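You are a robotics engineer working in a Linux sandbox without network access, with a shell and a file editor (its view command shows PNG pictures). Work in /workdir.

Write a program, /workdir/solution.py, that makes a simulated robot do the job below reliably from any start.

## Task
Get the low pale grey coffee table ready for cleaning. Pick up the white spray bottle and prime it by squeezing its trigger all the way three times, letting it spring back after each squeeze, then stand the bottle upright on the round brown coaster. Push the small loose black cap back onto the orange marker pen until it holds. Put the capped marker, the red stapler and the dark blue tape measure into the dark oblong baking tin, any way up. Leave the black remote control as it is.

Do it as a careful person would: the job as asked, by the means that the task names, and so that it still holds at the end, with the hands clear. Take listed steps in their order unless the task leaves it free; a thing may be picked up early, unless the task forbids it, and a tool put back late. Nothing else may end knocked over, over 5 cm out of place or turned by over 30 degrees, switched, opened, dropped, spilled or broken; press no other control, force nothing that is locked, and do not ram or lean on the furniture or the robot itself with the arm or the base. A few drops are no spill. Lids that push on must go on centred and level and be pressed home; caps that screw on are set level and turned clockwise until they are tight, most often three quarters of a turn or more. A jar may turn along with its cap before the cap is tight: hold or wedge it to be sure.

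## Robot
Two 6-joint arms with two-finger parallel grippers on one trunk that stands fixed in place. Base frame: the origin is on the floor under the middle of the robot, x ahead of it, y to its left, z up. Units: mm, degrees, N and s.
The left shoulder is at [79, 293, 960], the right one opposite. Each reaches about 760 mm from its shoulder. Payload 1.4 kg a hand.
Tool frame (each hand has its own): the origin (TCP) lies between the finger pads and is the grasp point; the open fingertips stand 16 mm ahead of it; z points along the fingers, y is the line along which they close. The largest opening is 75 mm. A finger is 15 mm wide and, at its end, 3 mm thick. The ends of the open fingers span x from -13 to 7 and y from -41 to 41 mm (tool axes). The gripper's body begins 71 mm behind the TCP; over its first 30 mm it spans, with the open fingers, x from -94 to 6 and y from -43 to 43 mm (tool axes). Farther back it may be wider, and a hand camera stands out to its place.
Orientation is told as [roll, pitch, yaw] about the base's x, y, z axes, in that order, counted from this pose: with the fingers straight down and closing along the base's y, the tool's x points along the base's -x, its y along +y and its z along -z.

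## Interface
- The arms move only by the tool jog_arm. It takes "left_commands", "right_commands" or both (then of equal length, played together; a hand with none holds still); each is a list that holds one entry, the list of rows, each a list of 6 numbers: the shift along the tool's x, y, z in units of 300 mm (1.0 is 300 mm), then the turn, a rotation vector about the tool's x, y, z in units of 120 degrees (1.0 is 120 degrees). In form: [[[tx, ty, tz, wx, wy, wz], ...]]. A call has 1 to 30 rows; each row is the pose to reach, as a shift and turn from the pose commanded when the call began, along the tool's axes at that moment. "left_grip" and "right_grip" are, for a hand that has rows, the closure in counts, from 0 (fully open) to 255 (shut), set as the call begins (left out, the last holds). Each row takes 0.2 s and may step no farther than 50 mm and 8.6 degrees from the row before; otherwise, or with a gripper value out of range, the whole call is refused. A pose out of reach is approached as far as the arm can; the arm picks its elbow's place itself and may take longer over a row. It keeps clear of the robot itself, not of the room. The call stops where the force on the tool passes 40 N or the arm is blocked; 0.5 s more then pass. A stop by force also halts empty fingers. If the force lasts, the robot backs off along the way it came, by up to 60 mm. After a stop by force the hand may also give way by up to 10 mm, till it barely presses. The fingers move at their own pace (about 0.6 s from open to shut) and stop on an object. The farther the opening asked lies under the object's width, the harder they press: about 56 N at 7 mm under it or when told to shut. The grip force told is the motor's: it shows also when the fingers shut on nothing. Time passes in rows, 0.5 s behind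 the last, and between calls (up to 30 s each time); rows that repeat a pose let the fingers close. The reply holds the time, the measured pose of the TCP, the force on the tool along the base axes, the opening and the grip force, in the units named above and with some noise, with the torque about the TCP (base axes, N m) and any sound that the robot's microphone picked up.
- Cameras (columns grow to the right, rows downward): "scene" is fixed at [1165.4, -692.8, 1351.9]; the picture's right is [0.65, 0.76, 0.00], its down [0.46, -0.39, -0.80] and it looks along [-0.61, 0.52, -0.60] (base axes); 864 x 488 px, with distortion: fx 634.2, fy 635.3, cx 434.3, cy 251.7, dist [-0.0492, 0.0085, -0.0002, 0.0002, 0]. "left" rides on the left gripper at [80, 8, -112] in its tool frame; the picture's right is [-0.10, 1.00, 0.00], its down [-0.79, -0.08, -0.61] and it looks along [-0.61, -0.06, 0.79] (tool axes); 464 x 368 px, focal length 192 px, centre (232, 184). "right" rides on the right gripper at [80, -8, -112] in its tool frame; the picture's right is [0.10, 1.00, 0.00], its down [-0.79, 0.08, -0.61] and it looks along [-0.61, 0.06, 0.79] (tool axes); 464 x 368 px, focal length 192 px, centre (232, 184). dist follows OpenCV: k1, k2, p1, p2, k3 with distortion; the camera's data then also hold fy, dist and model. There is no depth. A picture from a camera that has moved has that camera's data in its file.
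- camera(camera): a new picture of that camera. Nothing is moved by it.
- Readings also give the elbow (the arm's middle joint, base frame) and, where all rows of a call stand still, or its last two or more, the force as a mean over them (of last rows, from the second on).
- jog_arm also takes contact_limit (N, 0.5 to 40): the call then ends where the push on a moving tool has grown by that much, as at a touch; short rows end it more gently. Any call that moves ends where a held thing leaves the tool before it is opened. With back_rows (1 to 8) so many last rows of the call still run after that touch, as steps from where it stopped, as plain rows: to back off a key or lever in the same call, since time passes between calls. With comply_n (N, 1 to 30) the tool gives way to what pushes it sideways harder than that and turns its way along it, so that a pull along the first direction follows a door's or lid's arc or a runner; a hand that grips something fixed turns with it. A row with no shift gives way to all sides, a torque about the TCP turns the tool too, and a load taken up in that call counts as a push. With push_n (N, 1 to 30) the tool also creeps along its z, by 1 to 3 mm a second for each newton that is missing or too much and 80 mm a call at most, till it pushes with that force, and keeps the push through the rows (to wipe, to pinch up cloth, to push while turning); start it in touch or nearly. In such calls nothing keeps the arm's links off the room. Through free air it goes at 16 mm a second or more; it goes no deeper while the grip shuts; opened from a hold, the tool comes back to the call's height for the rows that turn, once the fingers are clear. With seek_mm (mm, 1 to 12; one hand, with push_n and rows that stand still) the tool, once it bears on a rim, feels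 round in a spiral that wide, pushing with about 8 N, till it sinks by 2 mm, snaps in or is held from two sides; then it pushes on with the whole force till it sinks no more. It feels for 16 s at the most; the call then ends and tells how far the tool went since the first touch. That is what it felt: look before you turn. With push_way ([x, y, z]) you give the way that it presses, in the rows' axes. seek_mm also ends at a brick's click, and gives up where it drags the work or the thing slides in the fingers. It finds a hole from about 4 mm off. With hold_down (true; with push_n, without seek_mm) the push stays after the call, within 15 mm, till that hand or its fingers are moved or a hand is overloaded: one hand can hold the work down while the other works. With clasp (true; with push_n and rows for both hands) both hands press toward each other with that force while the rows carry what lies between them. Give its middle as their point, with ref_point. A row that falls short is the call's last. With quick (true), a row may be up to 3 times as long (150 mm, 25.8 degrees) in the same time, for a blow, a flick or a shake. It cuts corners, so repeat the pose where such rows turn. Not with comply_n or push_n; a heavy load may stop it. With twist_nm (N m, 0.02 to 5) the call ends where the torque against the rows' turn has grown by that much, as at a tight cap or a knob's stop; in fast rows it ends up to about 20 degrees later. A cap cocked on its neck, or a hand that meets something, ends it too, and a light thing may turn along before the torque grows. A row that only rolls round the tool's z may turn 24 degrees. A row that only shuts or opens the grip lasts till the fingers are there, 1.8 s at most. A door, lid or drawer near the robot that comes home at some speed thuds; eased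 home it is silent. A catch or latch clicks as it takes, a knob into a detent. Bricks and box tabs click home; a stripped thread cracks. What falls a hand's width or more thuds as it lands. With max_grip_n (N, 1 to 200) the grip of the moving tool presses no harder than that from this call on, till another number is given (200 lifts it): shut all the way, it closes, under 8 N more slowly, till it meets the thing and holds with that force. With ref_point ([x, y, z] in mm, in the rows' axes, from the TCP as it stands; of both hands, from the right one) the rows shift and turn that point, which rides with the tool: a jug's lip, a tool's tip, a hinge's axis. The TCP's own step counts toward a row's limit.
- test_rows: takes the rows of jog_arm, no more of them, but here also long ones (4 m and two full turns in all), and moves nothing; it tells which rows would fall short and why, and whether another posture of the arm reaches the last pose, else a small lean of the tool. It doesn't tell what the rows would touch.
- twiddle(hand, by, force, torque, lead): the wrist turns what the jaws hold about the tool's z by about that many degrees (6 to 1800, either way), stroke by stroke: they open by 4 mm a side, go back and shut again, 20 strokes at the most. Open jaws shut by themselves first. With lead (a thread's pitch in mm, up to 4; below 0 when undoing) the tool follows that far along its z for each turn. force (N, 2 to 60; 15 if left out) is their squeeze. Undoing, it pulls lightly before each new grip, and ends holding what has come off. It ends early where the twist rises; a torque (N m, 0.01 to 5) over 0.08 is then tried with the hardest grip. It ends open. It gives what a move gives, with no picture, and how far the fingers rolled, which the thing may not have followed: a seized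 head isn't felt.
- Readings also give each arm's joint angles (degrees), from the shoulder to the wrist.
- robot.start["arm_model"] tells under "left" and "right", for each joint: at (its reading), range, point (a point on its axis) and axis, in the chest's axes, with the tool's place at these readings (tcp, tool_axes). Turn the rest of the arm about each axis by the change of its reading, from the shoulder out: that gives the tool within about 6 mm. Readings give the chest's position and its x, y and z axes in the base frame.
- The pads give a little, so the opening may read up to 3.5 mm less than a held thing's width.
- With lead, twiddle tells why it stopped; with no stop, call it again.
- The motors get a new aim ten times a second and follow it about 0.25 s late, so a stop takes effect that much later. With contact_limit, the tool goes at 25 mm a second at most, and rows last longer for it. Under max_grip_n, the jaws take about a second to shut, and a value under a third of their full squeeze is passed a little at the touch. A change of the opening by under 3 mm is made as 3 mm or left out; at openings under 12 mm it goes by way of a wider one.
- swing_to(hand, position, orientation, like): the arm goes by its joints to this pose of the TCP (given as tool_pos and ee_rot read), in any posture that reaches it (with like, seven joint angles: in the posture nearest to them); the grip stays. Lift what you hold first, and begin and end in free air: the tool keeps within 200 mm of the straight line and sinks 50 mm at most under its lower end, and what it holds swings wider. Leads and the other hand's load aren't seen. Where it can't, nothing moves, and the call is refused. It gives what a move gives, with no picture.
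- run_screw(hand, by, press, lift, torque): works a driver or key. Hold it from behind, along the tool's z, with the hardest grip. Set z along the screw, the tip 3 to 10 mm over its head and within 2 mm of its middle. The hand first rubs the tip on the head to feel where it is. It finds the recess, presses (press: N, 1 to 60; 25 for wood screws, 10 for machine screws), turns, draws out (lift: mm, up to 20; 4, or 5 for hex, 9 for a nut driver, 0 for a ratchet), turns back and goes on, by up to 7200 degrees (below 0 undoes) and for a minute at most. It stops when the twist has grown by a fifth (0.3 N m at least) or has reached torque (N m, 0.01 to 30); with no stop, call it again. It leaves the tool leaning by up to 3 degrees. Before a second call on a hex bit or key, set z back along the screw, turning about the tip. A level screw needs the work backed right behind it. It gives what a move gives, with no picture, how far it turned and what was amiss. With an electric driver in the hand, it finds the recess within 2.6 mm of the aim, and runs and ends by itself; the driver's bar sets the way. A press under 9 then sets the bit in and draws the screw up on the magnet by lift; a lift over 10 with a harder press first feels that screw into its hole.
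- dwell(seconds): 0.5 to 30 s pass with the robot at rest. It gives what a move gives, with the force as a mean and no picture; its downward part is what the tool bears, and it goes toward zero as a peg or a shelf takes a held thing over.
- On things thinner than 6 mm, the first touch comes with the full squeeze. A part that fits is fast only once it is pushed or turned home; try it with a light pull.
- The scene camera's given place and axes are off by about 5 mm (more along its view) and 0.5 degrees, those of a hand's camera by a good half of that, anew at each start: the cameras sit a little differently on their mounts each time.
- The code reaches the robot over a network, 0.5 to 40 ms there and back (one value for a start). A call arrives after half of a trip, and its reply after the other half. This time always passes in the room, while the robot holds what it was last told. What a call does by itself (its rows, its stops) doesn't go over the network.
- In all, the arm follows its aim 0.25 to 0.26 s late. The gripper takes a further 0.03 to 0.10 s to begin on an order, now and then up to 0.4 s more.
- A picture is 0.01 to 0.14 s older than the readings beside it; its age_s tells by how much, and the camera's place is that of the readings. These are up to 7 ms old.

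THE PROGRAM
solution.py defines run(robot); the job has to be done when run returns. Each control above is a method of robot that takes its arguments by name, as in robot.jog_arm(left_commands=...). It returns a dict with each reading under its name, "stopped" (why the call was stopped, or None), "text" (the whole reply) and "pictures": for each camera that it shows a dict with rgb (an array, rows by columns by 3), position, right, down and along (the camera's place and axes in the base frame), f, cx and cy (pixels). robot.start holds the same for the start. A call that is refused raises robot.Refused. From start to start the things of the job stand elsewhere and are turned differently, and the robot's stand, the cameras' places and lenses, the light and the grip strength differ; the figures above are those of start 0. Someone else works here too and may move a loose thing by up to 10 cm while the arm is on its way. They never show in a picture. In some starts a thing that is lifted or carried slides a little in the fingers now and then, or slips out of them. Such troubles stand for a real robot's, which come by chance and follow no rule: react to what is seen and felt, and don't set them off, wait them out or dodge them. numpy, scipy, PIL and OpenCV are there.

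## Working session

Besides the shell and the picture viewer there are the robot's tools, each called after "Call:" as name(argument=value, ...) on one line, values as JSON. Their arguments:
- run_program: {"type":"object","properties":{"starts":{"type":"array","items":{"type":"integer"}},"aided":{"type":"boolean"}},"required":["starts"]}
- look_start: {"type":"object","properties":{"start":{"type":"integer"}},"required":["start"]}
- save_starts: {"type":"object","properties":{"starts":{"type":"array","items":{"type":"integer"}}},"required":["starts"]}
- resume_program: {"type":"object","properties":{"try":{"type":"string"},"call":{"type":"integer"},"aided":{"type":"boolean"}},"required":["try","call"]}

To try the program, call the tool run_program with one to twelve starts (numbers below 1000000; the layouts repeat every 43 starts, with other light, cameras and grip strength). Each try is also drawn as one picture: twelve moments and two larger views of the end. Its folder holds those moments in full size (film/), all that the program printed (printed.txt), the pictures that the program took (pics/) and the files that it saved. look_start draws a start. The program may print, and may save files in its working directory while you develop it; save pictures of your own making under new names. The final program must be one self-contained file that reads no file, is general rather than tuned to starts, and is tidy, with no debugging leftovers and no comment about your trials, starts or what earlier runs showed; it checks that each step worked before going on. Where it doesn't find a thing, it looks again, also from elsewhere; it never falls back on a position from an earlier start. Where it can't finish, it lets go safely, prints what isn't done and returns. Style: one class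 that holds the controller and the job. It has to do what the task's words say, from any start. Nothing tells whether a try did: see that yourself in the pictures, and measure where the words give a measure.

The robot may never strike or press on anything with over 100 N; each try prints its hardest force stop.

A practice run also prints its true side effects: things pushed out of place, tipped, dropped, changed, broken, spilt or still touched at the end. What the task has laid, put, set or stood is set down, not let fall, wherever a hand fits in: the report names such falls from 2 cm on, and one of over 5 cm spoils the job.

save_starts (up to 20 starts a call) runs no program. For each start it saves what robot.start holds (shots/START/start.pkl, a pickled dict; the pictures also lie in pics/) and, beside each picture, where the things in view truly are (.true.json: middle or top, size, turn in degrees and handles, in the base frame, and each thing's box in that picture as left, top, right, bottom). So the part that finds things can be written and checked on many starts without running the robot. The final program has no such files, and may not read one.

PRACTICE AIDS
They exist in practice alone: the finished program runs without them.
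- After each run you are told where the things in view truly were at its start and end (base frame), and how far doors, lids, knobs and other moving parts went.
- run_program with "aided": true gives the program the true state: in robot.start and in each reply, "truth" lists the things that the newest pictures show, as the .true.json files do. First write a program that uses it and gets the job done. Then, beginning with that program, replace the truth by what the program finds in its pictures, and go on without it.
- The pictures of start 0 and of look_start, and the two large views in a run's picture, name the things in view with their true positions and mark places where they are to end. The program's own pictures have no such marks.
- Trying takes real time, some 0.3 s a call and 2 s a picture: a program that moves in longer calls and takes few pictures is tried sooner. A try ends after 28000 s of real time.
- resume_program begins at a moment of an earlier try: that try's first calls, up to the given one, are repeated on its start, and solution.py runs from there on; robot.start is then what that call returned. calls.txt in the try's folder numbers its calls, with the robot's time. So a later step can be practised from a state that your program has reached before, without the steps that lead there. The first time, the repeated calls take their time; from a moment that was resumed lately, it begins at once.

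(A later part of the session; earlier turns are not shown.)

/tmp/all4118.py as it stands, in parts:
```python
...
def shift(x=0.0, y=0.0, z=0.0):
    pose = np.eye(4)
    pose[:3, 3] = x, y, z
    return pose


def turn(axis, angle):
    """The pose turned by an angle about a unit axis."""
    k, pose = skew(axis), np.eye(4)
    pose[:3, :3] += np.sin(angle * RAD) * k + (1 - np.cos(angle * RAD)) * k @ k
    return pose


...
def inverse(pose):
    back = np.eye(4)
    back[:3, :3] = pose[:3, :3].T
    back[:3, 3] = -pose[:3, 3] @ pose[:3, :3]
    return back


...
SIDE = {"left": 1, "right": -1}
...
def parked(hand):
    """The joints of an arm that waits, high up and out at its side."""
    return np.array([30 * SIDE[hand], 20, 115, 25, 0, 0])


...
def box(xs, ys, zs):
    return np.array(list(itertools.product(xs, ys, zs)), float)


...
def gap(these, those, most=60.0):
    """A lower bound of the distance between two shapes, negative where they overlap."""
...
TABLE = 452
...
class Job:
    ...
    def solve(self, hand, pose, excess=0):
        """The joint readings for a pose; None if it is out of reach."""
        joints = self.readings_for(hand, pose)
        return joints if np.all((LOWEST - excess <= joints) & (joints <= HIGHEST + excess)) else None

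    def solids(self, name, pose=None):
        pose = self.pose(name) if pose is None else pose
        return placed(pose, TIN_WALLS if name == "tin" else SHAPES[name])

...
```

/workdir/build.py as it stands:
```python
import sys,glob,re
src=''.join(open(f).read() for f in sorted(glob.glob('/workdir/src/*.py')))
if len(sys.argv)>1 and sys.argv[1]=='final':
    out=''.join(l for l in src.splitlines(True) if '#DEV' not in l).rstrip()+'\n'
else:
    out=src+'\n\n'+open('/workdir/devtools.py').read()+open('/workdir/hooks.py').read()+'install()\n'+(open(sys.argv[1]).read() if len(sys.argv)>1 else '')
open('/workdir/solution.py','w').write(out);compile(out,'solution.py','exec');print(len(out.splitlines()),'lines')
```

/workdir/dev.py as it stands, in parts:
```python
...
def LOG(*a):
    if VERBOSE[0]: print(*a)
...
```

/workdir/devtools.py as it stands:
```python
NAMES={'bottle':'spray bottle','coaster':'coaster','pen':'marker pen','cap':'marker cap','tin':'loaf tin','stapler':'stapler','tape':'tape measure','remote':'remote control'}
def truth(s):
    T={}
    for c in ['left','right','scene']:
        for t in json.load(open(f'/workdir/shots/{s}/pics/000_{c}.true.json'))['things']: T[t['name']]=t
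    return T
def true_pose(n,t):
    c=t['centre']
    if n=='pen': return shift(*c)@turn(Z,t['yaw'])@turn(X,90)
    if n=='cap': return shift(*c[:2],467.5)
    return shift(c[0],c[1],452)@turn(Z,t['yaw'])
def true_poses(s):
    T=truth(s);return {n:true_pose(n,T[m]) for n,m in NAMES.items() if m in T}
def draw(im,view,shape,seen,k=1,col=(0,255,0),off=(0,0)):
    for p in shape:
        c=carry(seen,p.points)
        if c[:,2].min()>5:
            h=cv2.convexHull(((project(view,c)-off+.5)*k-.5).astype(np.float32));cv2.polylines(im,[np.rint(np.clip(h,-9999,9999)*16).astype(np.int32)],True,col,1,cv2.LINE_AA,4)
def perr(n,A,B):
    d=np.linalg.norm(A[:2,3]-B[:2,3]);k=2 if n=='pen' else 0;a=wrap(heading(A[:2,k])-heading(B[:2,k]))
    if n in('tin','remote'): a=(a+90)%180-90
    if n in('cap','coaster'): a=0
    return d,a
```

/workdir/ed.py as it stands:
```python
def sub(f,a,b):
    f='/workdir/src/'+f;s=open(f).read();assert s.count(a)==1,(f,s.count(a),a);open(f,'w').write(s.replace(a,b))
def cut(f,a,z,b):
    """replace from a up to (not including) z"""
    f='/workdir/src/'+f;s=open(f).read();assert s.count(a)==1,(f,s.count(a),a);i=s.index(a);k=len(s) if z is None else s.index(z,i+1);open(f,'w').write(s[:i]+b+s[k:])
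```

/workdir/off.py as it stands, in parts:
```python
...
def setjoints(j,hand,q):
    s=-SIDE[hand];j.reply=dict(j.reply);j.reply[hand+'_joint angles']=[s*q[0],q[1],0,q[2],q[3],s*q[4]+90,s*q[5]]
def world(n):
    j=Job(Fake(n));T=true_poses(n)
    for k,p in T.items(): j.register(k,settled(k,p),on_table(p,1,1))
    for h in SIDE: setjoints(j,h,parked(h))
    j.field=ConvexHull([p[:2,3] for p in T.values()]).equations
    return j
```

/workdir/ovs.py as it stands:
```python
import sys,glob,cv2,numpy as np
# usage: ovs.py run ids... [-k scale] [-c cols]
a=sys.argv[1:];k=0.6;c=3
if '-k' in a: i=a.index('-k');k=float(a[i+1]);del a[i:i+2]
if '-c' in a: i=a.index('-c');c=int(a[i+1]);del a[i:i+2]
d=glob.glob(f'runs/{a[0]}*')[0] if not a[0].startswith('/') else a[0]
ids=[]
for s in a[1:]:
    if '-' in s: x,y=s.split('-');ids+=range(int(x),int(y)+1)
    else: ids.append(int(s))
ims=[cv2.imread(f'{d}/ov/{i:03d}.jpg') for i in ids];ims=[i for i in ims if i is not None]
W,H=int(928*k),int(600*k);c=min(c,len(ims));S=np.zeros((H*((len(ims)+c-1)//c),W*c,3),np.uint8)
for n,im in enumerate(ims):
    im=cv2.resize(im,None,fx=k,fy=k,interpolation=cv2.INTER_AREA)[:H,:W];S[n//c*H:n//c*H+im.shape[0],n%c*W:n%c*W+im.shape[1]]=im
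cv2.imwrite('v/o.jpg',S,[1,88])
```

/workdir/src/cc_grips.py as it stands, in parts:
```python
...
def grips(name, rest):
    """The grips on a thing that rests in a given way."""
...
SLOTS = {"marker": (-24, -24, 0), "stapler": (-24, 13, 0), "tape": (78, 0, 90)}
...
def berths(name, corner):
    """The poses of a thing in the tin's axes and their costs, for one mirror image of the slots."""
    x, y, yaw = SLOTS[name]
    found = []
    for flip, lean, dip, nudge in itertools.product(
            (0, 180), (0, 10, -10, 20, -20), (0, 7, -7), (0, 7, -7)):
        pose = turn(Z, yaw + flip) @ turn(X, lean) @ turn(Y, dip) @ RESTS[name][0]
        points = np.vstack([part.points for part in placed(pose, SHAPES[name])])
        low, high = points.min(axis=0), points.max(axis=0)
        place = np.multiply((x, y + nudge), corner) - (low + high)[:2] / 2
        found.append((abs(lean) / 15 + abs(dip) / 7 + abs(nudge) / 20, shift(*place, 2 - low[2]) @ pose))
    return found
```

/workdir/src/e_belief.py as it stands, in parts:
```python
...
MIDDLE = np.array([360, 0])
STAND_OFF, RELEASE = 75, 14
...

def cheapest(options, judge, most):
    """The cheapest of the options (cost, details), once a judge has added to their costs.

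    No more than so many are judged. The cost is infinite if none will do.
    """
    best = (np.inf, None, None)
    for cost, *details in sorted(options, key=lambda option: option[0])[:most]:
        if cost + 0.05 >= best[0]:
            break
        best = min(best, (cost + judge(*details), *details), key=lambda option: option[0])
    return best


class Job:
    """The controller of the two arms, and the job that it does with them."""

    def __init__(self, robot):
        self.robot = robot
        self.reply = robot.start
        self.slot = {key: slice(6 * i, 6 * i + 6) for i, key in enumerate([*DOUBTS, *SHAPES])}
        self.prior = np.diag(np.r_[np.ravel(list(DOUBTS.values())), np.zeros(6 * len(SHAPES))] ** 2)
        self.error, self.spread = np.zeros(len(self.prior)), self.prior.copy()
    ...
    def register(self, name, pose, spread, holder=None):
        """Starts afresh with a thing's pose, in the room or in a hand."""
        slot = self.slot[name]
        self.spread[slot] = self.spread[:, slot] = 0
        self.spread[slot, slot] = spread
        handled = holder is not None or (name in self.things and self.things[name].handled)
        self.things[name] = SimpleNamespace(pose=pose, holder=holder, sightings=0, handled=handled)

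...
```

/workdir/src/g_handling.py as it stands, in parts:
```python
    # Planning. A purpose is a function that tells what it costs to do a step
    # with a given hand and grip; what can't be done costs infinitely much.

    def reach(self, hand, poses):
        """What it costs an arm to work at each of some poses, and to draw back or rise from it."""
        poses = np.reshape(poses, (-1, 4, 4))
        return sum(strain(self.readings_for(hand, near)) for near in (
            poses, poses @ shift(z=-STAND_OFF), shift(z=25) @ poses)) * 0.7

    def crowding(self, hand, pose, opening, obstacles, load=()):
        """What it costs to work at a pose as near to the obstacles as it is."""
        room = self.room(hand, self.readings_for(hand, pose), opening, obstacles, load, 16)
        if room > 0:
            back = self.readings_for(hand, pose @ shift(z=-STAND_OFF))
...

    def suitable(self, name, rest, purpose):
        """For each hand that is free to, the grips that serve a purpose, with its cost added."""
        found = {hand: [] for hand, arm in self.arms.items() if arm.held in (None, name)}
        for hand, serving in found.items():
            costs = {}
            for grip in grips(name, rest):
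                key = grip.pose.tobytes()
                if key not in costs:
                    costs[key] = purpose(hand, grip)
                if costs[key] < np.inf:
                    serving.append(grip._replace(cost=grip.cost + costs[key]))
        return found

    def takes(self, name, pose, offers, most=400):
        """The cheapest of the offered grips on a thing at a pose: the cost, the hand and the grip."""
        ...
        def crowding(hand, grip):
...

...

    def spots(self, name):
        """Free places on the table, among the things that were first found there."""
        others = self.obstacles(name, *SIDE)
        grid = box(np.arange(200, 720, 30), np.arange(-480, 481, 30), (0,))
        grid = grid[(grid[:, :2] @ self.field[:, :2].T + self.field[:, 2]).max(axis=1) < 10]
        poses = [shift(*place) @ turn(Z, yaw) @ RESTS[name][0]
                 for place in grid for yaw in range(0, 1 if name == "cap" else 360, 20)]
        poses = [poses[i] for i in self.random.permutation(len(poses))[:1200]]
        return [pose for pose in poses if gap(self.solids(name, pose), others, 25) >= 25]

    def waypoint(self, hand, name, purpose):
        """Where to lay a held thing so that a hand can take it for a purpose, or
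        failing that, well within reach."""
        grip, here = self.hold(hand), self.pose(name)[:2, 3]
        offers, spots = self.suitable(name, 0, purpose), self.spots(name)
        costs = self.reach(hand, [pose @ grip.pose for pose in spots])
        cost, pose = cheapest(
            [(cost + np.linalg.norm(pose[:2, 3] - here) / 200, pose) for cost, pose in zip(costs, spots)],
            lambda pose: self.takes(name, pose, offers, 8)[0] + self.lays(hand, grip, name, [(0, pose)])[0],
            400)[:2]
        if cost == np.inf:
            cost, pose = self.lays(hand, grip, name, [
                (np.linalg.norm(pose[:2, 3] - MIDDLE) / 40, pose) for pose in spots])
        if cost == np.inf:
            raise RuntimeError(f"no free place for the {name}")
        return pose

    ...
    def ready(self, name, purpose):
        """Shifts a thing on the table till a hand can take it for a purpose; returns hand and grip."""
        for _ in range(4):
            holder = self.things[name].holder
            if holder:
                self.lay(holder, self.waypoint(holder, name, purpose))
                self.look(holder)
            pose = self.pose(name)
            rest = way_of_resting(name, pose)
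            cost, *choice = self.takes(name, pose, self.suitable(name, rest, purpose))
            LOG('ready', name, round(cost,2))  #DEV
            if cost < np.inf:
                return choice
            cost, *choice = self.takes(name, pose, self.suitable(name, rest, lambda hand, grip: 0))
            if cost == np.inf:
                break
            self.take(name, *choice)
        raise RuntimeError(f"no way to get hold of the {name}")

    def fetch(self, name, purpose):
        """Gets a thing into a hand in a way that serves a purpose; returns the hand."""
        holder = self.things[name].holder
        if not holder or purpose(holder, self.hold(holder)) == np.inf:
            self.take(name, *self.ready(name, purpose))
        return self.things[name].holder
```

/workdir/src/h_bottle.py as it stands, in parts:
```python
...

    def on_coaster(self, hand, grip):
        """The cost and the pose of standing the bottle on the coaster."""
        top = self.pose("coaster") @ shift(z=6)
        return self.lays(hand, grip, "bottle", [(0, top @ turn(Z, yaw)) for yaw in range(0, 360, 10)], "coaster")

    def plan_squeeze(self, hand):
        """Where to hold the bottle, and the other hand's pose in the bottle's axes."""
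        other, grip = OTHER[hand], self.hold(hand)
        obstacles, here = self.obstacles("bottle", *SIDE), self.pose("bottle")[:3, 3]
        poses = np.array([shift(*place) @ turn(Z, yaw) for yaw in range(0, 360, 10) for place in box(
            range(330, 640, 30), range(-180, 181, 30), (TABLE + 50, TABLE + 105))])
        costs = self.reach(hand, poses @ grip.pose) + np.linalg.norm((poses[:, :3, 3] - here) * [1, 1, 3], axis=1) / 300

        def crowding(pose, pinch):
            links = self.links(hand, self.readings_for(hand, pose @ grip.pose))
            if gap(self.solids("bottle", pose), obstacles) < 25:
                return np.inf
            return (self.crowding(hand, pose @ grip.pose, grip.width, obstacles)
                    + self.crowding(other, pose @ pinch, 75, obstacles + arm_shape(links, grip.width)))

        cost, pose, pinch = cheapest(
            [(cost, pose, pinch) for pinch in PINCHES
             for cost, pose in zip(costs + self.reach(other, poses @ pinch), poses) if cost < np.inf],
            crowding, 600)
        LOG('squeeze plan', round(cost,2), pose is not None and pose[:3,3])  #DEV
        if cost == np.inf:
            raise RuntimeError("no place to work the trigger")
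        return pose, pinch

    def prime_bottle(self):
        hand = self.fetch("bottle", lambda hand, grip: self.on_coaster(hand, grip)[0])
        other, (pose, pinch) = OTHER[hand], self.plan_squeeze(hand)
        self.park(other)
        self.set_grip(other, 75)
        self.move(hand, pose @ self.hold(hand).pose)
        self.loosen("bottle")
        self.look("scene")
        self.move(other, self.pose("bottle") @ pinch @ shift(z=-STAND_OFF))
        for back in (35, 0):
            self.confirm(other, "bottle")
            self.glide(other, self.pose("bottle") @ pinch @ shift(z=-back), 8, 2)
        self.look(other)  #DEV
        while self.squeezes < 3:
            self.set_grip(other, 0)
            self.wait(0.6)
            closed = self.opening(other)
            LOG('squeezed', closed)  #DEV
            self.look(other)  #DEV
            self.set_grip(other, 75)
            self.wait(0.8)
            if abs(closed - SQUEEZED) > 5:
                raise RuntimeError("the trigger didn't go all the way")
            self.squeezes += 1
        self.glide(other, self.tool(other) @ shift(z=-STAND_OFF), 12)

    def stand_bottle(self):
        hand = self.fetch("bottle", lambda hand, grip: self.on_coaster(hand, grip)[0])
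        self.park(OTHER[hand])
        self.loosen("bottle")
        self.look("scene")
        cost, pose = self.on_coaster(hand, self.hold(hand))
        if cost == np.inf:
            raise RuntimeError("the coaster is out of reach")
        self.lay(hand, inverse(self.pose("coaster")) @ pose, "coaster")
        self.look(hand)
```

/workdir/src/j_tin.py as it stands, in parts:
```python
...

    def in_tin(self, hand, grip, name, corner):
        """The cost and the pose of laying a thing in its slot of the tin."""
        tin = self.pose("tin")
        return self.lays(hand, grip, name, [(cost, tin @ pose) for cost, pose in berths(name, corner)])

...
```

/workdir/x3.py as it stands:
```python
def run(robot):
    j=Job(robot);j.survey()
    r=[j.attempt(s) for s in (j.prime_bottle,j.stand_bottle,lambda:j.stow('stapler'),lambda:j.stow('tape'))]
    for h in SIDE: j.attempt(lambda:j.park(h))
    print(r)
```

```bash
cd /workdir; python - <<'E'
from ed import *
cut('e_belief.py','def cheapest','class Job','''def cheapest(options, judge, most, enough=12):
    """The cheapest of the options (cost, details), once a judge has added to their costs.

    The judge sees so many at the most, and none after enough of them passed.
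    With none to be judged they count as they are. The cost is infinite if none will do.
    """
    options = sorted(options, key=lambda option: option[0])
    best = options[0] if options and not most else (np.inf, None, None)
    for cost, *details in options[:most]:
        if cost + 0.05 >= best[0] or not enough:
            break
        cost += judge(*details)
        enough -= cost < np.inf
        best = min(best, (cost, *details), key=lambda option: option[0])
    return best


''')
cut('g_handling.py','    # Planning.','    def reach','''    # Planning. A purpose is a function that tells what it costs to do a step with
    # a hand and a grip, after checking so many ways of doing it against the
    # obstacles (with 0, by reach alone). What can't be done costs infinitely much.

''')
cut('g_handling.py','    def suitable','    def spots','''    def taker(self, name, rest, purpose):
        """A function that finds the best way (cost, hand, grip) to take a thing at a pose."""
        obstacles, known = self.obstacles(name, *SIDE), {}

        def serves(hand, grip, most):
            key = hand, grip.pose.tobytes(), most
            if key not in known:
                known[key] = purpose(hand, grip, most)
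            return known[key]

        def best(pose, most=400):
            def judge(hand, grip):
                swept = [] if np.allclose(grip.pose, grip.entry) else self.solids(name, inverse(grip.pose))
                cost = self.crowding(hand, pose @ grip.entry, grip.opening, obstacles, swept)
                return cost + serves(hand, grip, 20) - serves(hand, grip, 0) if cost < np.inf else cost

            return cheapest([(cost + grip.cost + serves(hand, grip, 0), hand, grip)
                             for hand, arm in self.arms.items() if arm.held in (None, name)
                             for cost, grip in zip(self.reach(hand, pose @ entries), grips(name, rest))
                             if cost < np.inf], judge, most)

        entries = np.reshape([grip.entry for grip in grips(name, rest)], (-1, 4, 4))
        return best

    def lays(self, hand, grip, name, costs, poses, most, *onto):
        """The cheapest of some poses to lay a thing at: the cost and the pose."""
        costs = costs + self.reach(hand, poses @ grip.pose)
        obstacles = most and self.obstacles(name, *SIDE, *onto)
        load = most and self.solids(name, inverse(grip.pose))
        return cheapest(zip(costs, poses), lambda pose: self.crowding(
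            hand, pose @ grip.pose, grip.width + RELEASE, obstacles, load), most, most // 5 + 1)[:2]

''')
sub('g_handling.py','''        return [pose for pose in poses if gap(self.solids(name, pose), others, 25) >= 25]''','''        return np.array([pose for pose in poses if gap(self.solids(name, pose), others, 25) >= 25])''')
cut('g_handling.py','        offers, spots =','        if cost == np.inf:\n            raise','''        taker, spots = self.taker(name, 0, purpose), self.spots(name)
        costs = self.reach(hand, spots @ grip.pose) + np.linalg.norm(spots[:, :2, 3] - here, axis=1) / 200
        costs = [cost + taker(pose, 0)[0] if cost < np.inf else cost for cost, pose in zip(costs, spots)]
        cost, pose = cheapest(zip(costs, spots), lambda pose: (
            taker(pose, 20)[0] + self.lays(hand, grip, name, 0, pose[None], 1)[0]), 100)[:2]
        if cost == np.inf:
            costs = np.linalg.norm(spots[:, :2, 3] - MIDDLE, axis=1) / 40
            cost, pose = self.lays(hand, grip, name, costs, spots, 60)
''')
sub('g_handling.py','self.takes(name, pose, self.suitable(name, rest, purpose))','self.taker(name, rest, purpose)(pose)')
sub('g_handling.py','self.takes(name, pose, self.suitable(name, rest, lambda hand, grip: 0))','self.taker(name, rest, lambda *_: 0)(pose)')
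sub('g_handling.py','purpose(holder, self.hold(holder)) ==','purpose(holder, self.hold(holder), 60) ==')
cut('h_bottle.py','    def on_coaster','    def plan_squeeze','''    def on_coaster(self, hand, grip, most):
        """The cost and the pose of standing the bottle on the coaster."""
        return self.lays(hand, grip, "bottle", 0, self.pose("coaster") @ shift(z=6) @ YAWS, most, "coaster")

''')
s=open('src/h_bottle.py').read()
s=s.replace('lambda hand, grip: self.on_coaster(hand, grip)[0]','lambda *way: self.on_coaster(*way)[0]').replace('self.on_coaster(hand, self.hold(hand))','self.on_coaster(hand, self.hold(hand), 60)')
s=s.replace('''        poses = np.array([shift(*place) @ turn(Z, yaw) for yaw in range(0, 360, 10) for place in box(
            range(330, 640, 30), range(-180, 181, 30), (TABLE + 50, TABLE + 105))])
''','''        poses = np.concatenate([shift(*place) @ YAWS for place in box(
            range(330, 640, 30), range(-180, 181, 30), (TABLE + 50, TABLE + 105))])
''')
open('src/h_bottle.py','w').write(s)
sub('cc_grips.py','TILTS =','YAWS = np.array([turn(Z, yaw) for yaw in range(0, 360, 10)])\nTILTS =')
sub('cc_grips.py','''shift(*place, 2 - low[2]) @ pose))
    return found''','''shift(*place, 2 - low[2]) @ pose))
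    return tuple(map(np.array, zip(*found)))''')
sub('cc_grips.py',"The poses of a thing in the tin's axes and their costs, for one mirror image of the slots.","The costs and poses of a thing in the tin's axes, for one mirror image of the slots.")
cut('j_tin.py','    def in_tin','        if cost == np.inf','''    def in_tin(self, name, corner, hand, grip, most):
        """The cost and the pose of laying a thing in its slot of the tin."""
        costs, poses = berths(name, corner)
        return self.lays(hand, grip, name, costs, self.pose("tin") @ poses, most)

    def choose_corner(self):
        """The mirror image of the slots that the hands serve best."""
        def cost(name, corner):
            def purpose(*way):
                return self.in_tin(name, corner, *way)[0]

            easiest = min(grip.cost + purpose(hand, grip, 0) for hand in SIDE
                          for grip in grips(name, 0) if grip.opening == grip.width + 28)
            if name not in self.things: return easiest  #DEV
            holder = self.things[name].holder
            direct = (purpose(holder, self.hold(holder), 0) if holder
                      else self.taker(name, 0, purpose)(self.pose(name), 0)[0])
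            return min(direct, easiest + 3, 30)

        corners = list(itertools.product((1, -1), repeat=2))
        costs = [[cost(name, corner) for name in SLOTS] for corner in corners]
        LOG('corners', np.round(costs,1).tolist())  #DEV
        return corners[np.sum(costs, axis=1).argmin()]

    def stow(self, name):
        self.corner = self.corner or self.choose_corner()
        hand = self.fetch(name, lambda *way: self.in_tin(name, self.corner, *way)[0])
        cost, pose = self.in_tin(name, self.corner, hand, self.hold(hand), 60)
''')
E
cat > /tmp/t1.py <<'E'
import sys;sys.path.insert(0,'/workdir')
from off import *
def hold(j,name,hand,g):
    j.register(name,inverse(g.pose),np.zeros((6,6)),hand);j.arms[hand].held=name;j.arms[hand].width=g.width
for n in range(0,30):
    j=world(n);t=time.time();o=[]
    P=j.pose('bottle');c,h,g=j.taker('bottle',0,lambda *w:j.on_coaster(*w)[0])(P);o.append('bot %.1f %s'%(c,h))
    if h:
        setjoints(j,h,j.solve(h,P@g.pose,9) if j.solve(h,P@g.pose,9) is not None else parked(h));hold(j,'bottle',h,g)
        try: p,_=j.plan_squeeze(h);o.append(str(p[:3,3]))
        except RuntimeError as e: o.append(str(e))
    j=world(n);j.register('bottle',j.pose('coaster')@shift(z=6),np.zeros((6,6)))
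    t1=time.time();co=j.choose_corner();t2=time.time()
    for name in ('stapler','tape'):
        c,h,g=j.taker(name,0,lambda *w:j.in_tin(name,co,*w)[0])(j.pose(name));o.append('%s %.1f %s'%(name,c,h))
    print(n,*o,round(t1-t,1),round(t2-t1,1),round(time.time()-t2,1),flush=True)
E
timeout 400 python /tmp/t1.py
```

```text
0 bot 0.4 left [ 390. -120.  502.] stapler 2.1 right tape 1.6 left 0.6 2.5 0.4
1 bot 2.9 left [420.  30. 557.] stapler 2.0 right tape 1.6 left 0.2 1.2 0.5
2 bot 0.1 left [360.   0. 502.] stapler 3.7 left tape 1.6 left 0.2 1.1 0.7
3 bot 0.0 left [330. -60. 502.] stapler inf None tape 2.4 right 0.2 1.1 0.2
4 bot 4.9 left [420.  30. 557.] stapler 3.3 right tape 2.3 left 0.2 1.1 0.4
5 bot 0.4 left [ 390. -180.  502.] stapler 1.8 right tape 6.6 left 0.2 1.1 0.5
6 bot 2.9 left [390. 120. 557.] stapler 4.1 left tape 1.6 left 0.2 1.1 0.3
7 bot 0.6 left [480. -30. 502.] stapler 2.2 right tape 2.1 left 0.2 1.1 0.3
8 bot 0.9 left [450. -60. 502.] stapler 1.8 right tape 1.6 left 0.2 1.1 0.4
9 bot 0.6 left [480. -30. 502.] stapler 6.2 right tape 1.6 left 0.2 1.2 0.9
10 bot 0.7 left [480. -30. 502.] stapler 2.5 right tape 3.5 left 0.2 1.1 0.4
11 bot 0.3 right [450. 120. 502.] stapler 1.8 right tape 2.1 left 0.2 1.2 0.5
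12 bot 0.4 left [ 390. -180.  502.] stapler 2.1 right tape 1.6 left 0.2 1.1 0.7
13 bot 0.0 right [330.  60. 502.] stapler 6.1 left tape 1.7 right 0.2 1.1 0.6
14 bot 2.7 right [ 390. -120.  557.] stapler 1.8 right tape 2.0 left 0.2 1.3 0.4
15 bot 0.4 left [420. -60. 502.] stapler 3.0 right tape 1.6 left 0.2 1.1 0.5
16 bot 0.5 left [480. -30. 502.] stapler 2.0 right tape 1.7 left 0.2 1.2 0.6
17 bot 1.1 right [540. 180. 502.] stapler 2.0 right tape 5.4 left 0.2 1.1 0.5
18 bot 0.9 left [480. -30. 502.] stapler 6.8 left tape 4.5 left 0.2 1.2 0.3
19 bot 0.6 left [450. -30. 502.] stapler 1.9 right tape 1.8 left 0.2 1.2 0.5
20 bot 0.4 right [480.  30. 502.] stapler 1.8 right tape 2.4 right 0.2 1.2 0.5
21 bot 0.9 left [480. -30. 502.] stapler 2.0 right tape 1.6 left 0.2 1.2 0.7
22 bot 0.9 left [ 480. -120.  502.] stapler 2.0 right tape 2.1 left 0.2 1.1 0.3
23 bot 1.8 left [ 510. -180.  557.] stapler 2.6 right tape 1.6 left 0.3 1.2 0.5
24 bot 0.0 right [330.  90. 502.] stapler 1.8 right tape 2.1 left 0.2 1.1 0.4
25 bot 0.4 right [420.  60. 557.] stapler 2.0 right tape 1.6 left 0.3 1.2 0.4
26 bot 0.4 right [480.  30. 502.] stapler 1.8 right tape 1.6 right 0.2 1.3 0.4
27 bot 0.4 left [420. -60. 502.] stapler 1.8 right tape 1.6 left 0.2 1.3 0.6
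28 bot 0.1 right [360.  60. 502.] stapler 1.8 right tape 1.6 right 0.2 1.3 0.5
29 bot 0.4 left [420.  30. 502.] stapler 5.5 right tape 1.6 left 0.2 1.3 0.9
```

```bash
cd /workdir; python build.py x3.py; cat > lg.sh <<'E'
#!/bin/bash
# lg.sh run [grep pattern]
grep -vE " (match|seek) " /workdir/runs/$1*/log.txt | grep -E "${2:-.}" | cut -c1-${3:-200}
E
chmod +x lg.sh
```

```text
1510 lines
```

Call:
run_program(starts=[0,2])

```text
start 0: the program ran to its end; ended at 231 s after 225 calls; force stops 0; side effects: none; picture: runs/015_start0/film.png
truly, at the start (base frame, mm): spray bottle middle [669.0, 140.0, 587.0], turned -7.0 degrees; spray bottle trigger middle [632.0, 145.0, 677.0], turned to -0.0 degrees (shut 0.0, open 20.0); coaster middle [640.0, 18.0, 455.0], turned -101.0 degrees; marker pen middle [437.0, -119.0, 459.0], turned 107.0 degrees; loaf tin middle [430.0, 41.0, 487.0], turned 0.0 degrees; stapler middle [357.0, -350.0, 468.0], turned 6.0 degrees; tape measure middle [286.0, 206.0, 485.0], turned -143.0 degrees; stapler arm middle [358.0, -350.0, 493.0], turned to -0.0 degrees (shut 0.0, open 9.0); marker cap middle [320.0, -68.0, 467.0], turned 0.0 degrees; remote control middle [695.0, -268.0, 461.0], turned 60.0 degrees; coffee table middle [505.0, 182.0, 225.0], turned 0.0 degrees
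truly, at the end (base frame, mm): spray bottle middle [636.0, 20.0, 593.0], turned -3.0 degrees; spray bottle trigger middle [599.0, 22.0, 683.0], turned to -0.0 degrees (shut 0.0, open 20.0); coaster middle [640.0, 18.0, 455.0], turned -101.0 degrees; marker pen middle [437.0, -120.0, 459.0], turned 105.0 degrees; loaf tin middle [430.0, 41.0, 487.0], turned 0.0 degrees; stapler middle [446.0, 26.0, 472.0], turned 0.0 degrees; tape measure middle [354.0, 39.0, 489.0], turned 90.0 degrees
truly, parts that move: spray bottle trigger turns from 0 (shut) to 20 (open) degrees: -0 at the start, -0 to 20 on the way, -0 at the end; stapler arm turns from 0 (shut) to 9 (open) degrees: -0 at the start, -0 to -0 on the way, -0 at the end
Trying again: the fingers didn't get round the bottle
Trying again: the arm can't follow its path
Trying again: the tape can't be found
[True, True, True, True]

start 2: the program crashed; ended at 34 s after 41 calls; force stops 0; side effects: none; picture: runs/015_start2/film.png
truly, at the start (base frame, mm): spray bottle middle [596.0, 307.0, 587.0], turned -153.0 degrees; spray bottle trigger middle [629.0, 324.0, 677.0], turned to -0.0 degrees (shut 0.0, open 20.0); coaster middle [579.0, 104.0, 455.0], turned 100.0 degrees; marker pen middle [387.0, 43.0, 459.0], turned 107.0 degrees; loaf tin middle [368.0, 201.0, 487.0], turned 176.0 degrees; stapler middle [414.0, -63.0, 468.0], turned -145.0 degrees; tape measure middle [434.0, 334.0, 485.0], turned 52.0 degrees; stapler arm middle [413.0, -64.0, 493.0], turned to -0.0 degrees (shut 0.0, open 9.0); marker cap middle [270.0, 94.0, 467.0], turned 0.0 degrees; coffee table middle [455.0, 344.0, 225.0], turned 0.0 degrees; remote control middle [645.0, -106.0, 461.0], turned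 60.0 degrees
truly, at the end (base frame, mm): spray bottle middle [596.0, 307.0, 587.0], turned -153.0 degrees; spray bottle trigger middle [629.0, 324.0, 677.0], turned to -0.0 degrees (shut 0.0, open 20.0); coaster middle [579.0, 104.0, 455.0], turned 100.0 degrees; marker pen middle [387.0, 43.0, 459.0], turned 107.0 degrees; loaf tin middle [368.0, 201.0, 487.0], turned 176.0 degrees; stapler middle [414.0, -63.0, 468.0], turned -145.0 degrees; tape measure middle [434.0, 334.0, 485.0], turned 52.0 degrees; coffee table middle [455.0, 344.0, 225.0], turned 0.0 degrees
truly, parts that move: spray bottle trigger turns from 0 (shut) to 20 (open) degrees: -0 at the start, -0 to -0 on the way, -0 at the end; stapler arm turns from 0 (shut) to 9 (open) degrees: -0 at the start, -0 to -0 on the way, -0 at the end
Traceback (most recent call last):
  File "solution.py", line 1508, in run
    r=[j.attempt(s) for s in (j.prime_bottle,j.stand_bottle,lambda:j.stow('stapler'),lambda:j.stow('tape'))]
       ~~~~~~~~~^^^
  File "solution.py", line 1450, in attempt
    step()
    ~~~~^^
  File "solution.py", line 1360, in prime_bottle
    hand = self.fetch("bottle", lambda *way: self.on_coaster(*way)[0])
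  File "solution.py", line 1324, in fetch
    holder = self.things[name].holder
             ~~~~~~~~~~~^^^^^^
KeyError: 'bottle'
```

```bash
cd /workdir; ./lg.sh 015_start0 | grep -v PIC | cut -c1-220; grep -E "bottle|sight" runs/015_start2/log.txt | head -50
```

```text
   3.2 glide left 1.1 0.2
   9.1 glide right 2.6 0.3
  31.5 sightings {'bottle': 3, 'stapler': 6, 'pen': 9, 'coaster': 5, 'tin': 9}
  31.5 sightings {'bottle': 6, 'stapler': 6, 'pen': 8, 'coaster': 7, 'tin': 9, 'tape': 4, 'cap': 3, 'remote': 7}
  31.5 sightings {'bottle': 7, 'stapler': 6, 'pen': 9, 'coaster': 7, 'tin': 9, 'tape': 4, 'cap': 1, 'remote': 2}
  35.1 ready bottle 0.44
  46.1 glide left 1.2 0.2
  47.8 glide left 1.8 0.4
  48.9 glide left 1.8 0.2
  50.3 glide left 1.7 0.1
  51.4 glide left 4.1 0.5
  52.9 STOP stopped in row 4 (left hand): the force on the tool changed by as much as was asked; the commanded pose now lies on the row's line, as far along as the tool got []
  52.9 take bottle left off [ 0.01  0.13  0.2  -0.67 -0.53 14.58] grip [  0. 140.   0.   0.   0. 254.]
  52.9 TROUBLE the fingers didn't get round the bottle [('prime_bottle', 1360), ('fetch', 1326), ('take', 1260)]
  55.4 ready bottle 0.44
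  60.3 glide left 1.2 0.3
  62.0 glide left 2.2 0.4
  63.1 glide left 0.8 0.1
  64.8 STOP stopped in row 6 (left hand): the force on the tool changed by as much as was asked; the commanded pose now lies on the row's line, as far along as the tool got []
  64.8 take bottle left off [ 0.15 -0.2   0.29 -3.32 -0.52  2.26] grip [  0. 140.   0.   0.   0. 254.]
  66.1 width 23.9 25 56.1
  67.9 glide left 23.8 2.2
  67.9 squeeze plan 1.76 [ 480. -120.  502.]
  81.2 glide right 1.8 0.8
  81.2 right hand would fall short: row 5, 6, 7 (row 5: the arm would meet the other arm; short by 6.0 mm and 0.0 degrees; no clear posture reaches the last pose from here; it does with the tool turne
  81.2 TROUBLE the arm can't follow its path [('prime_bottle', 1370), ('glide', 983), ('line', 978), ('drive', 966), ('send', 942)]
  86.3 squeeze plan 0.6 [ 390. -180.  502.]
 100.7 glide right 3.1 0.5
 101.8 glide right 2.4 0.4
 103.0 glide right 2.8 0.4
 104.1 glide right 3.5 0.4
 106.2 glide right 2.5 0.4
 107.3 glide right 2.5 0.7
 108.5 glide right 1.4 0.3
 111.4 squeezed 49.7
 116.3 squeezed 49.7
 121.8 squeezed 50.2
 126.8 glide right 2.4 0.5
 137.5 glide left 7.8 1.2
 138.9 glide left 7.6 0.7
 140.0 glide left 5.4 0.6
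 141.2 glide left 8.0 0.7
 142.7 STOP stopped in row 5 (left hand): the force on the tool changed by as much as was asked; the commanded pose now lies on the row's line, as far along as the tool got []
 142.7 lay bottle left off [-0.1   1.25 -0.05  1.94  0.45 -2.93]
 147.2 glide left 3.3 0.6
 147.2 corners [[0.0, 0.1, 0.2], [0.0, 0.1, 0.2], [0.1, 0.4, 0.0], [0.0, 0.3, 0.0]]
 147.2 ready stapler 2.09
 160.8 glide right 1.6 0.5
 162.5 glide right 1.9 0.4
 163.6 glide right 1.4 0.2
 165.4 take stapler right off [-0.3   0.03 -0.    0.88 -0.27  0.23] grip [  0. 150.   0.   0.   0.  44.]
 166.7 width 35.1 35.5 56.5
 168.7 glide right 11.1 1.9
 178.5 glide right 3.9 0.6
 179.6 glide right 2.5 0.4
 181.0 STOP stopped in row 4 (right hand): the force on the tool changed by as much as was asked; the commanded pose now lies on the row's line, as far along as the tool got []
 181.0 lay stapler right off [ 0.22  0.39 -0.11  2.25 -0.16 -3.77]
 185.4 glide right 3.2 0.5
 185.4 ready tape 4.43
 195.8 TROUBLE the tape can't be found [('<lambda>', 1508), ('stow', 1424), ('fetch', 1326), ('take', 1252), ('confirm', 1241), ('find', 1123)]
 195.8 ready tape 4.43
 200.7 glide left 1.6 0.4
 202.3 glide left 1.0 0.3
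 204.1 take tape left off [ 0.14 -0.36  0.1   0.12  0.26  0.13] grip [  0. 160.   0. -14.   0.  44.]
 205.4 width 31.7 31 56.1
 207.2 glide left 3.9 0.7
 216.7 glide left 4.1 0.8
 218.1 glide left 4.4 0.8
 219.4 glide left 3.1 0.6
 220.6 glide left 2.0 0.2
 222.4 lay tape left off [-0.16 -0.42  0.44 -3.1   2.58  2.48]
 226.8 glide left 4.2 0.5
  11.6 seek scene bottle 0.89 (array([587., 330., 452.]), -152)
  11.6 match scene bottle (0.88, 1.0, 0.6)
  13.6 match left bottle (0.15, 0.78, 0.3)
  13.6 match left bottle (0.21, 0.78, 0.3)
  13.6 seek left bottle 0.74 (array([575., 323., 452.]), -159)
  13.6 match left bottle (0.86, 0.75, 0.1)
  15.3 match left bottle (0.77, 0.74, 0.5)
  17.1 match left bottle (0.09, 0.79, 0.1)
  17.1 match left bottle (0.19, 0.79, 0.2)
  17.1 seek left bottle 0 None
  19.4 match left bottle None
  19.4 match left bottle None
  24.9 match right bottle None
  24.9 match right bottle None
  26.7 match right bottle (0.59, 0.9, 1.7)
  28.4 match right bottle (0.47, 1.0, 0.9)
  28.4 match right bottle (0.47, 1.0, 1.0)
  30.8 match right bottle None
  30.8 match right bottle None
  30.8 sightings {'bottle': 1, 'stapler': 9, 'pen': 9, 'coaster': 9, 'tin': 7}
  11.6 seek scene bottle 0.87 (array([587., 320., 452.]), -152)
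  11.6 match scene bottle (0.85, 1.0, 0.0)
  13.6 match left bottle (0.23, 0.78, 0.1)
  13.6 match left bottle (0.24, 0.78, 0.0)
  13.6 seek left bottle 0.79 (array([578., 324., 452.]), -157)
  13.6 match left bottle (0.9, 0.74, 0.0)
  15.3 match left bottle (0.64, 0.74, 0.2)
  17.1 match left bottle (0.13, 0.8, 0.2)
  17.1 match left bottle (0.13, 0.87, 0.1)
  17.1 seek left bottle 0 None
  19.4 match left bottle None
  19.4 match left bottle None
  24.9 match right bottle None
  24.9 match right bottle None
  26.7 match right bottle (0.64, 0.86, 2.2)
  28.4 match right bottle (0.51, 1.0, 0.5)
  28.4 match right bottle (0.45, 1.0, 0.6)
  30.8 match right bottle None
  30.8 match right bottle None
  30.8 sightings {'stapler': 9, 'pen': 9, 'coaster': 9, 'tin': 7, 'bottle': 1, 'tape': 6, 'cap': 5, 'remote': 6}
  30.8 sightings {'stapler': 9, 'pen': 9, 'coaster': 9, 'tin': 7, 'tape': 7, 'cap': 5, 'remote': 7}
```

View /workdir/runs/015_start0/film.png

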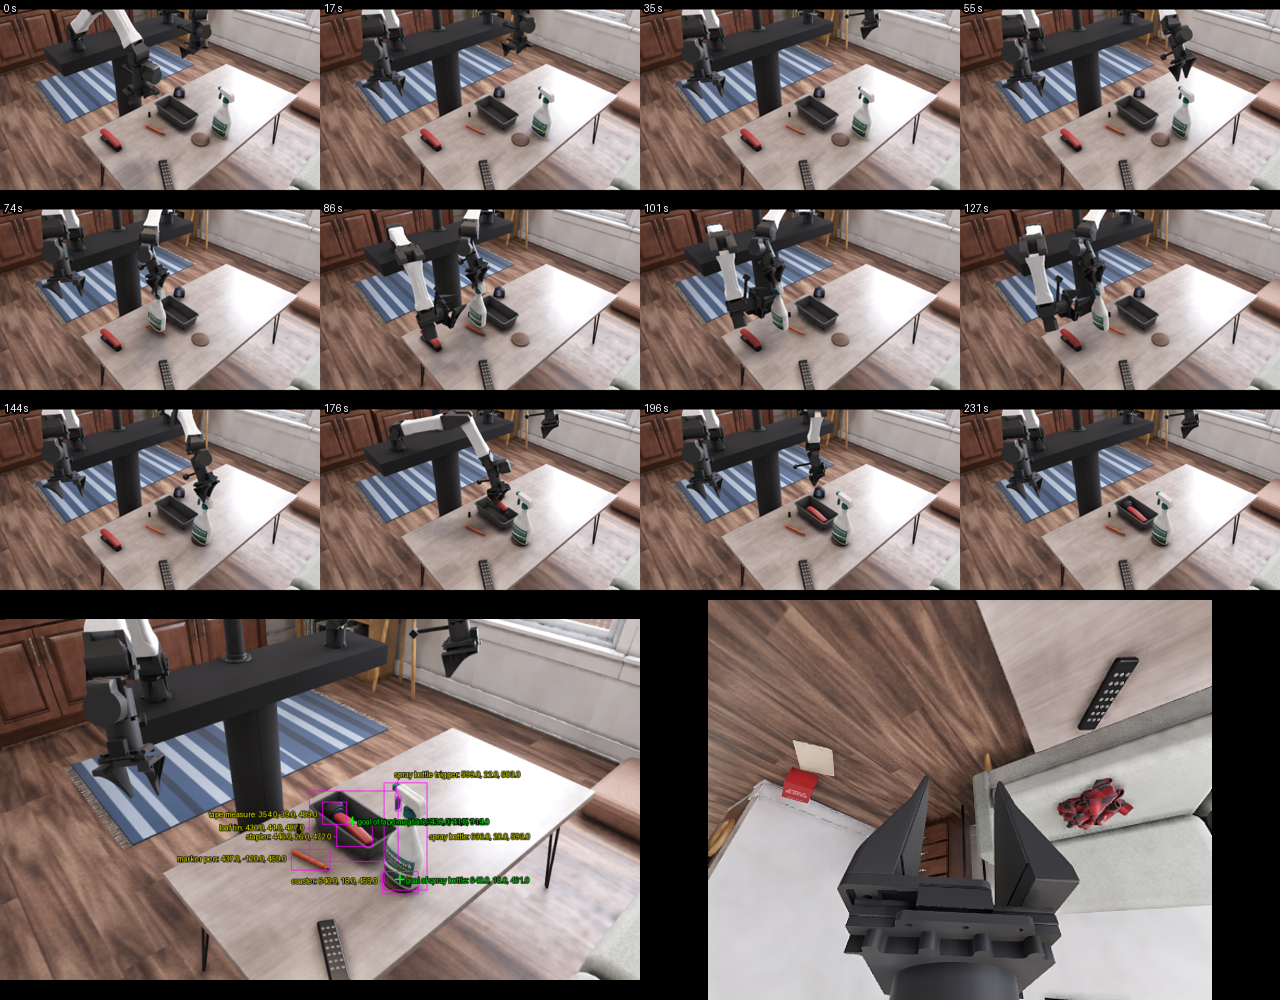

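```bash
cd /workdir; grep -E "PIC|match.*(bottle|tape)|seek" runs/015_start0/log.txt | awk '$1>40' | cut -c1-100 | head -70; python ovs.py 015_start0 10 11 13 14 18 19 20 21 25 -c 3
```

```text
  44.2 match left bottle (0.88, 1.0, 0.3)
  44.2 match left tape None
  44.2 match left tape None
  44.2 PIC 10 left
  46.1 match left bottle (0.92, 1.0, 2.4)
  46.1 match left tape None
  46.1 match left tape None
  46.1 PIC 11 left
  55.4 match scene bottle (0.94, 1.0, 5.1)
  55.4 match scene tape (0.96, 0.97, 0.1)
  55.4 PIC 12 scene
  58.5 match left bottle (0.84, 1.0, 0.1)
  58.5 match left tape None
  58.5 match left tape None
  58.5 PIC 13 left
  60.3 match left bottle (1.0, 1.0, 1.7)
  60.3 match left tape None
  60.3 match left tape None
  60.3 PIC 14 left
  67.9 match left bottle (0.81, 0.85, 1.2)
  67.9 match left tape None
  67.9 match left tape None
  67.9 PIC 15 left
  74.5 match scene bottle (0.89, 0.7, 2.3)
  74.5 match scene tape (0.93, 0.97, 0.1)
  74.5 PIC 16 scene
  78.8 match right bottle (0.74, 0.98, 4.5)
  78.8 match right tape (0.98, 0.81, 0.3)
  78.8 PIC 17 right
  81.2 match right bottle (0.77, 0.93, 0.4)
  81.2 match right tape (0.98, 0.72, 0.0)
  81.2 PIC 18 right
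  86.3 match scene bottle (0.85, 0.59, 0.9)
  86.3 match scene tape (0.95, 0.97, 0.0)
  86.3 PIC 19 scene
  94.2 match scene bottle (0.83, 0.7, 2.1)
  94.2 match scene tape (0.93, 0.97, 0.0)
  94.2 PIC 20 scene
  98.4 match right bottle (0.74, 1.0, 1.1)
  98.4 match right tape (0.88, 0.44, 0.1)
  98.4 PIC 21 right
 104.1 match right bottle (0.65, 0.98, 0.5)
 104.1 match right tape (0.73, 0.2, 0.0)
 104.1 match right tape (0.73, 0.2, 0.0)
 104.1 PIC 22 right
 108.5 match right bottle (0.77, 0.85, 0.2)
 108.5 match right tape None
 108.5 match right tape None
 108.5 PIC 23 right
 111.4 match right bottle (0.55, 0.72, 1.0)
 111.4 match right tape None
 111.4 match right bottle (0.55, 0.72, 1.0)
 111.4 match right tape None
 111.4 PIC 24 right
 116.3 match right bottle (0.59, 0.72, 1.2)
 116.3 match right tape None
 116.3 match right bottle (0.59, 0.72, 1.2)
 116.3 match right tape None
 116.3 PIC 25 right
 121.8 match right bottle (0.58, 0.74, 1.5)
 121.8 match right tape None
 121.8 match right bottle (0.58, 0.74, 1.5)
 121.8 match right tape None
 121.8 PIC 26 right
 130.8 match scene bottle (0.9, 0.65, 0.5)
 130.8 match scene tape (0.96, 0.97, 0.0)
 130.8 PIC 27 scene
 135.7 match scene bottle (0.93, 0.75, 1.0)
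 135.7 match scene tape (0.96, 0.96, 0.0)
 135.7 PIC 28 scene
```

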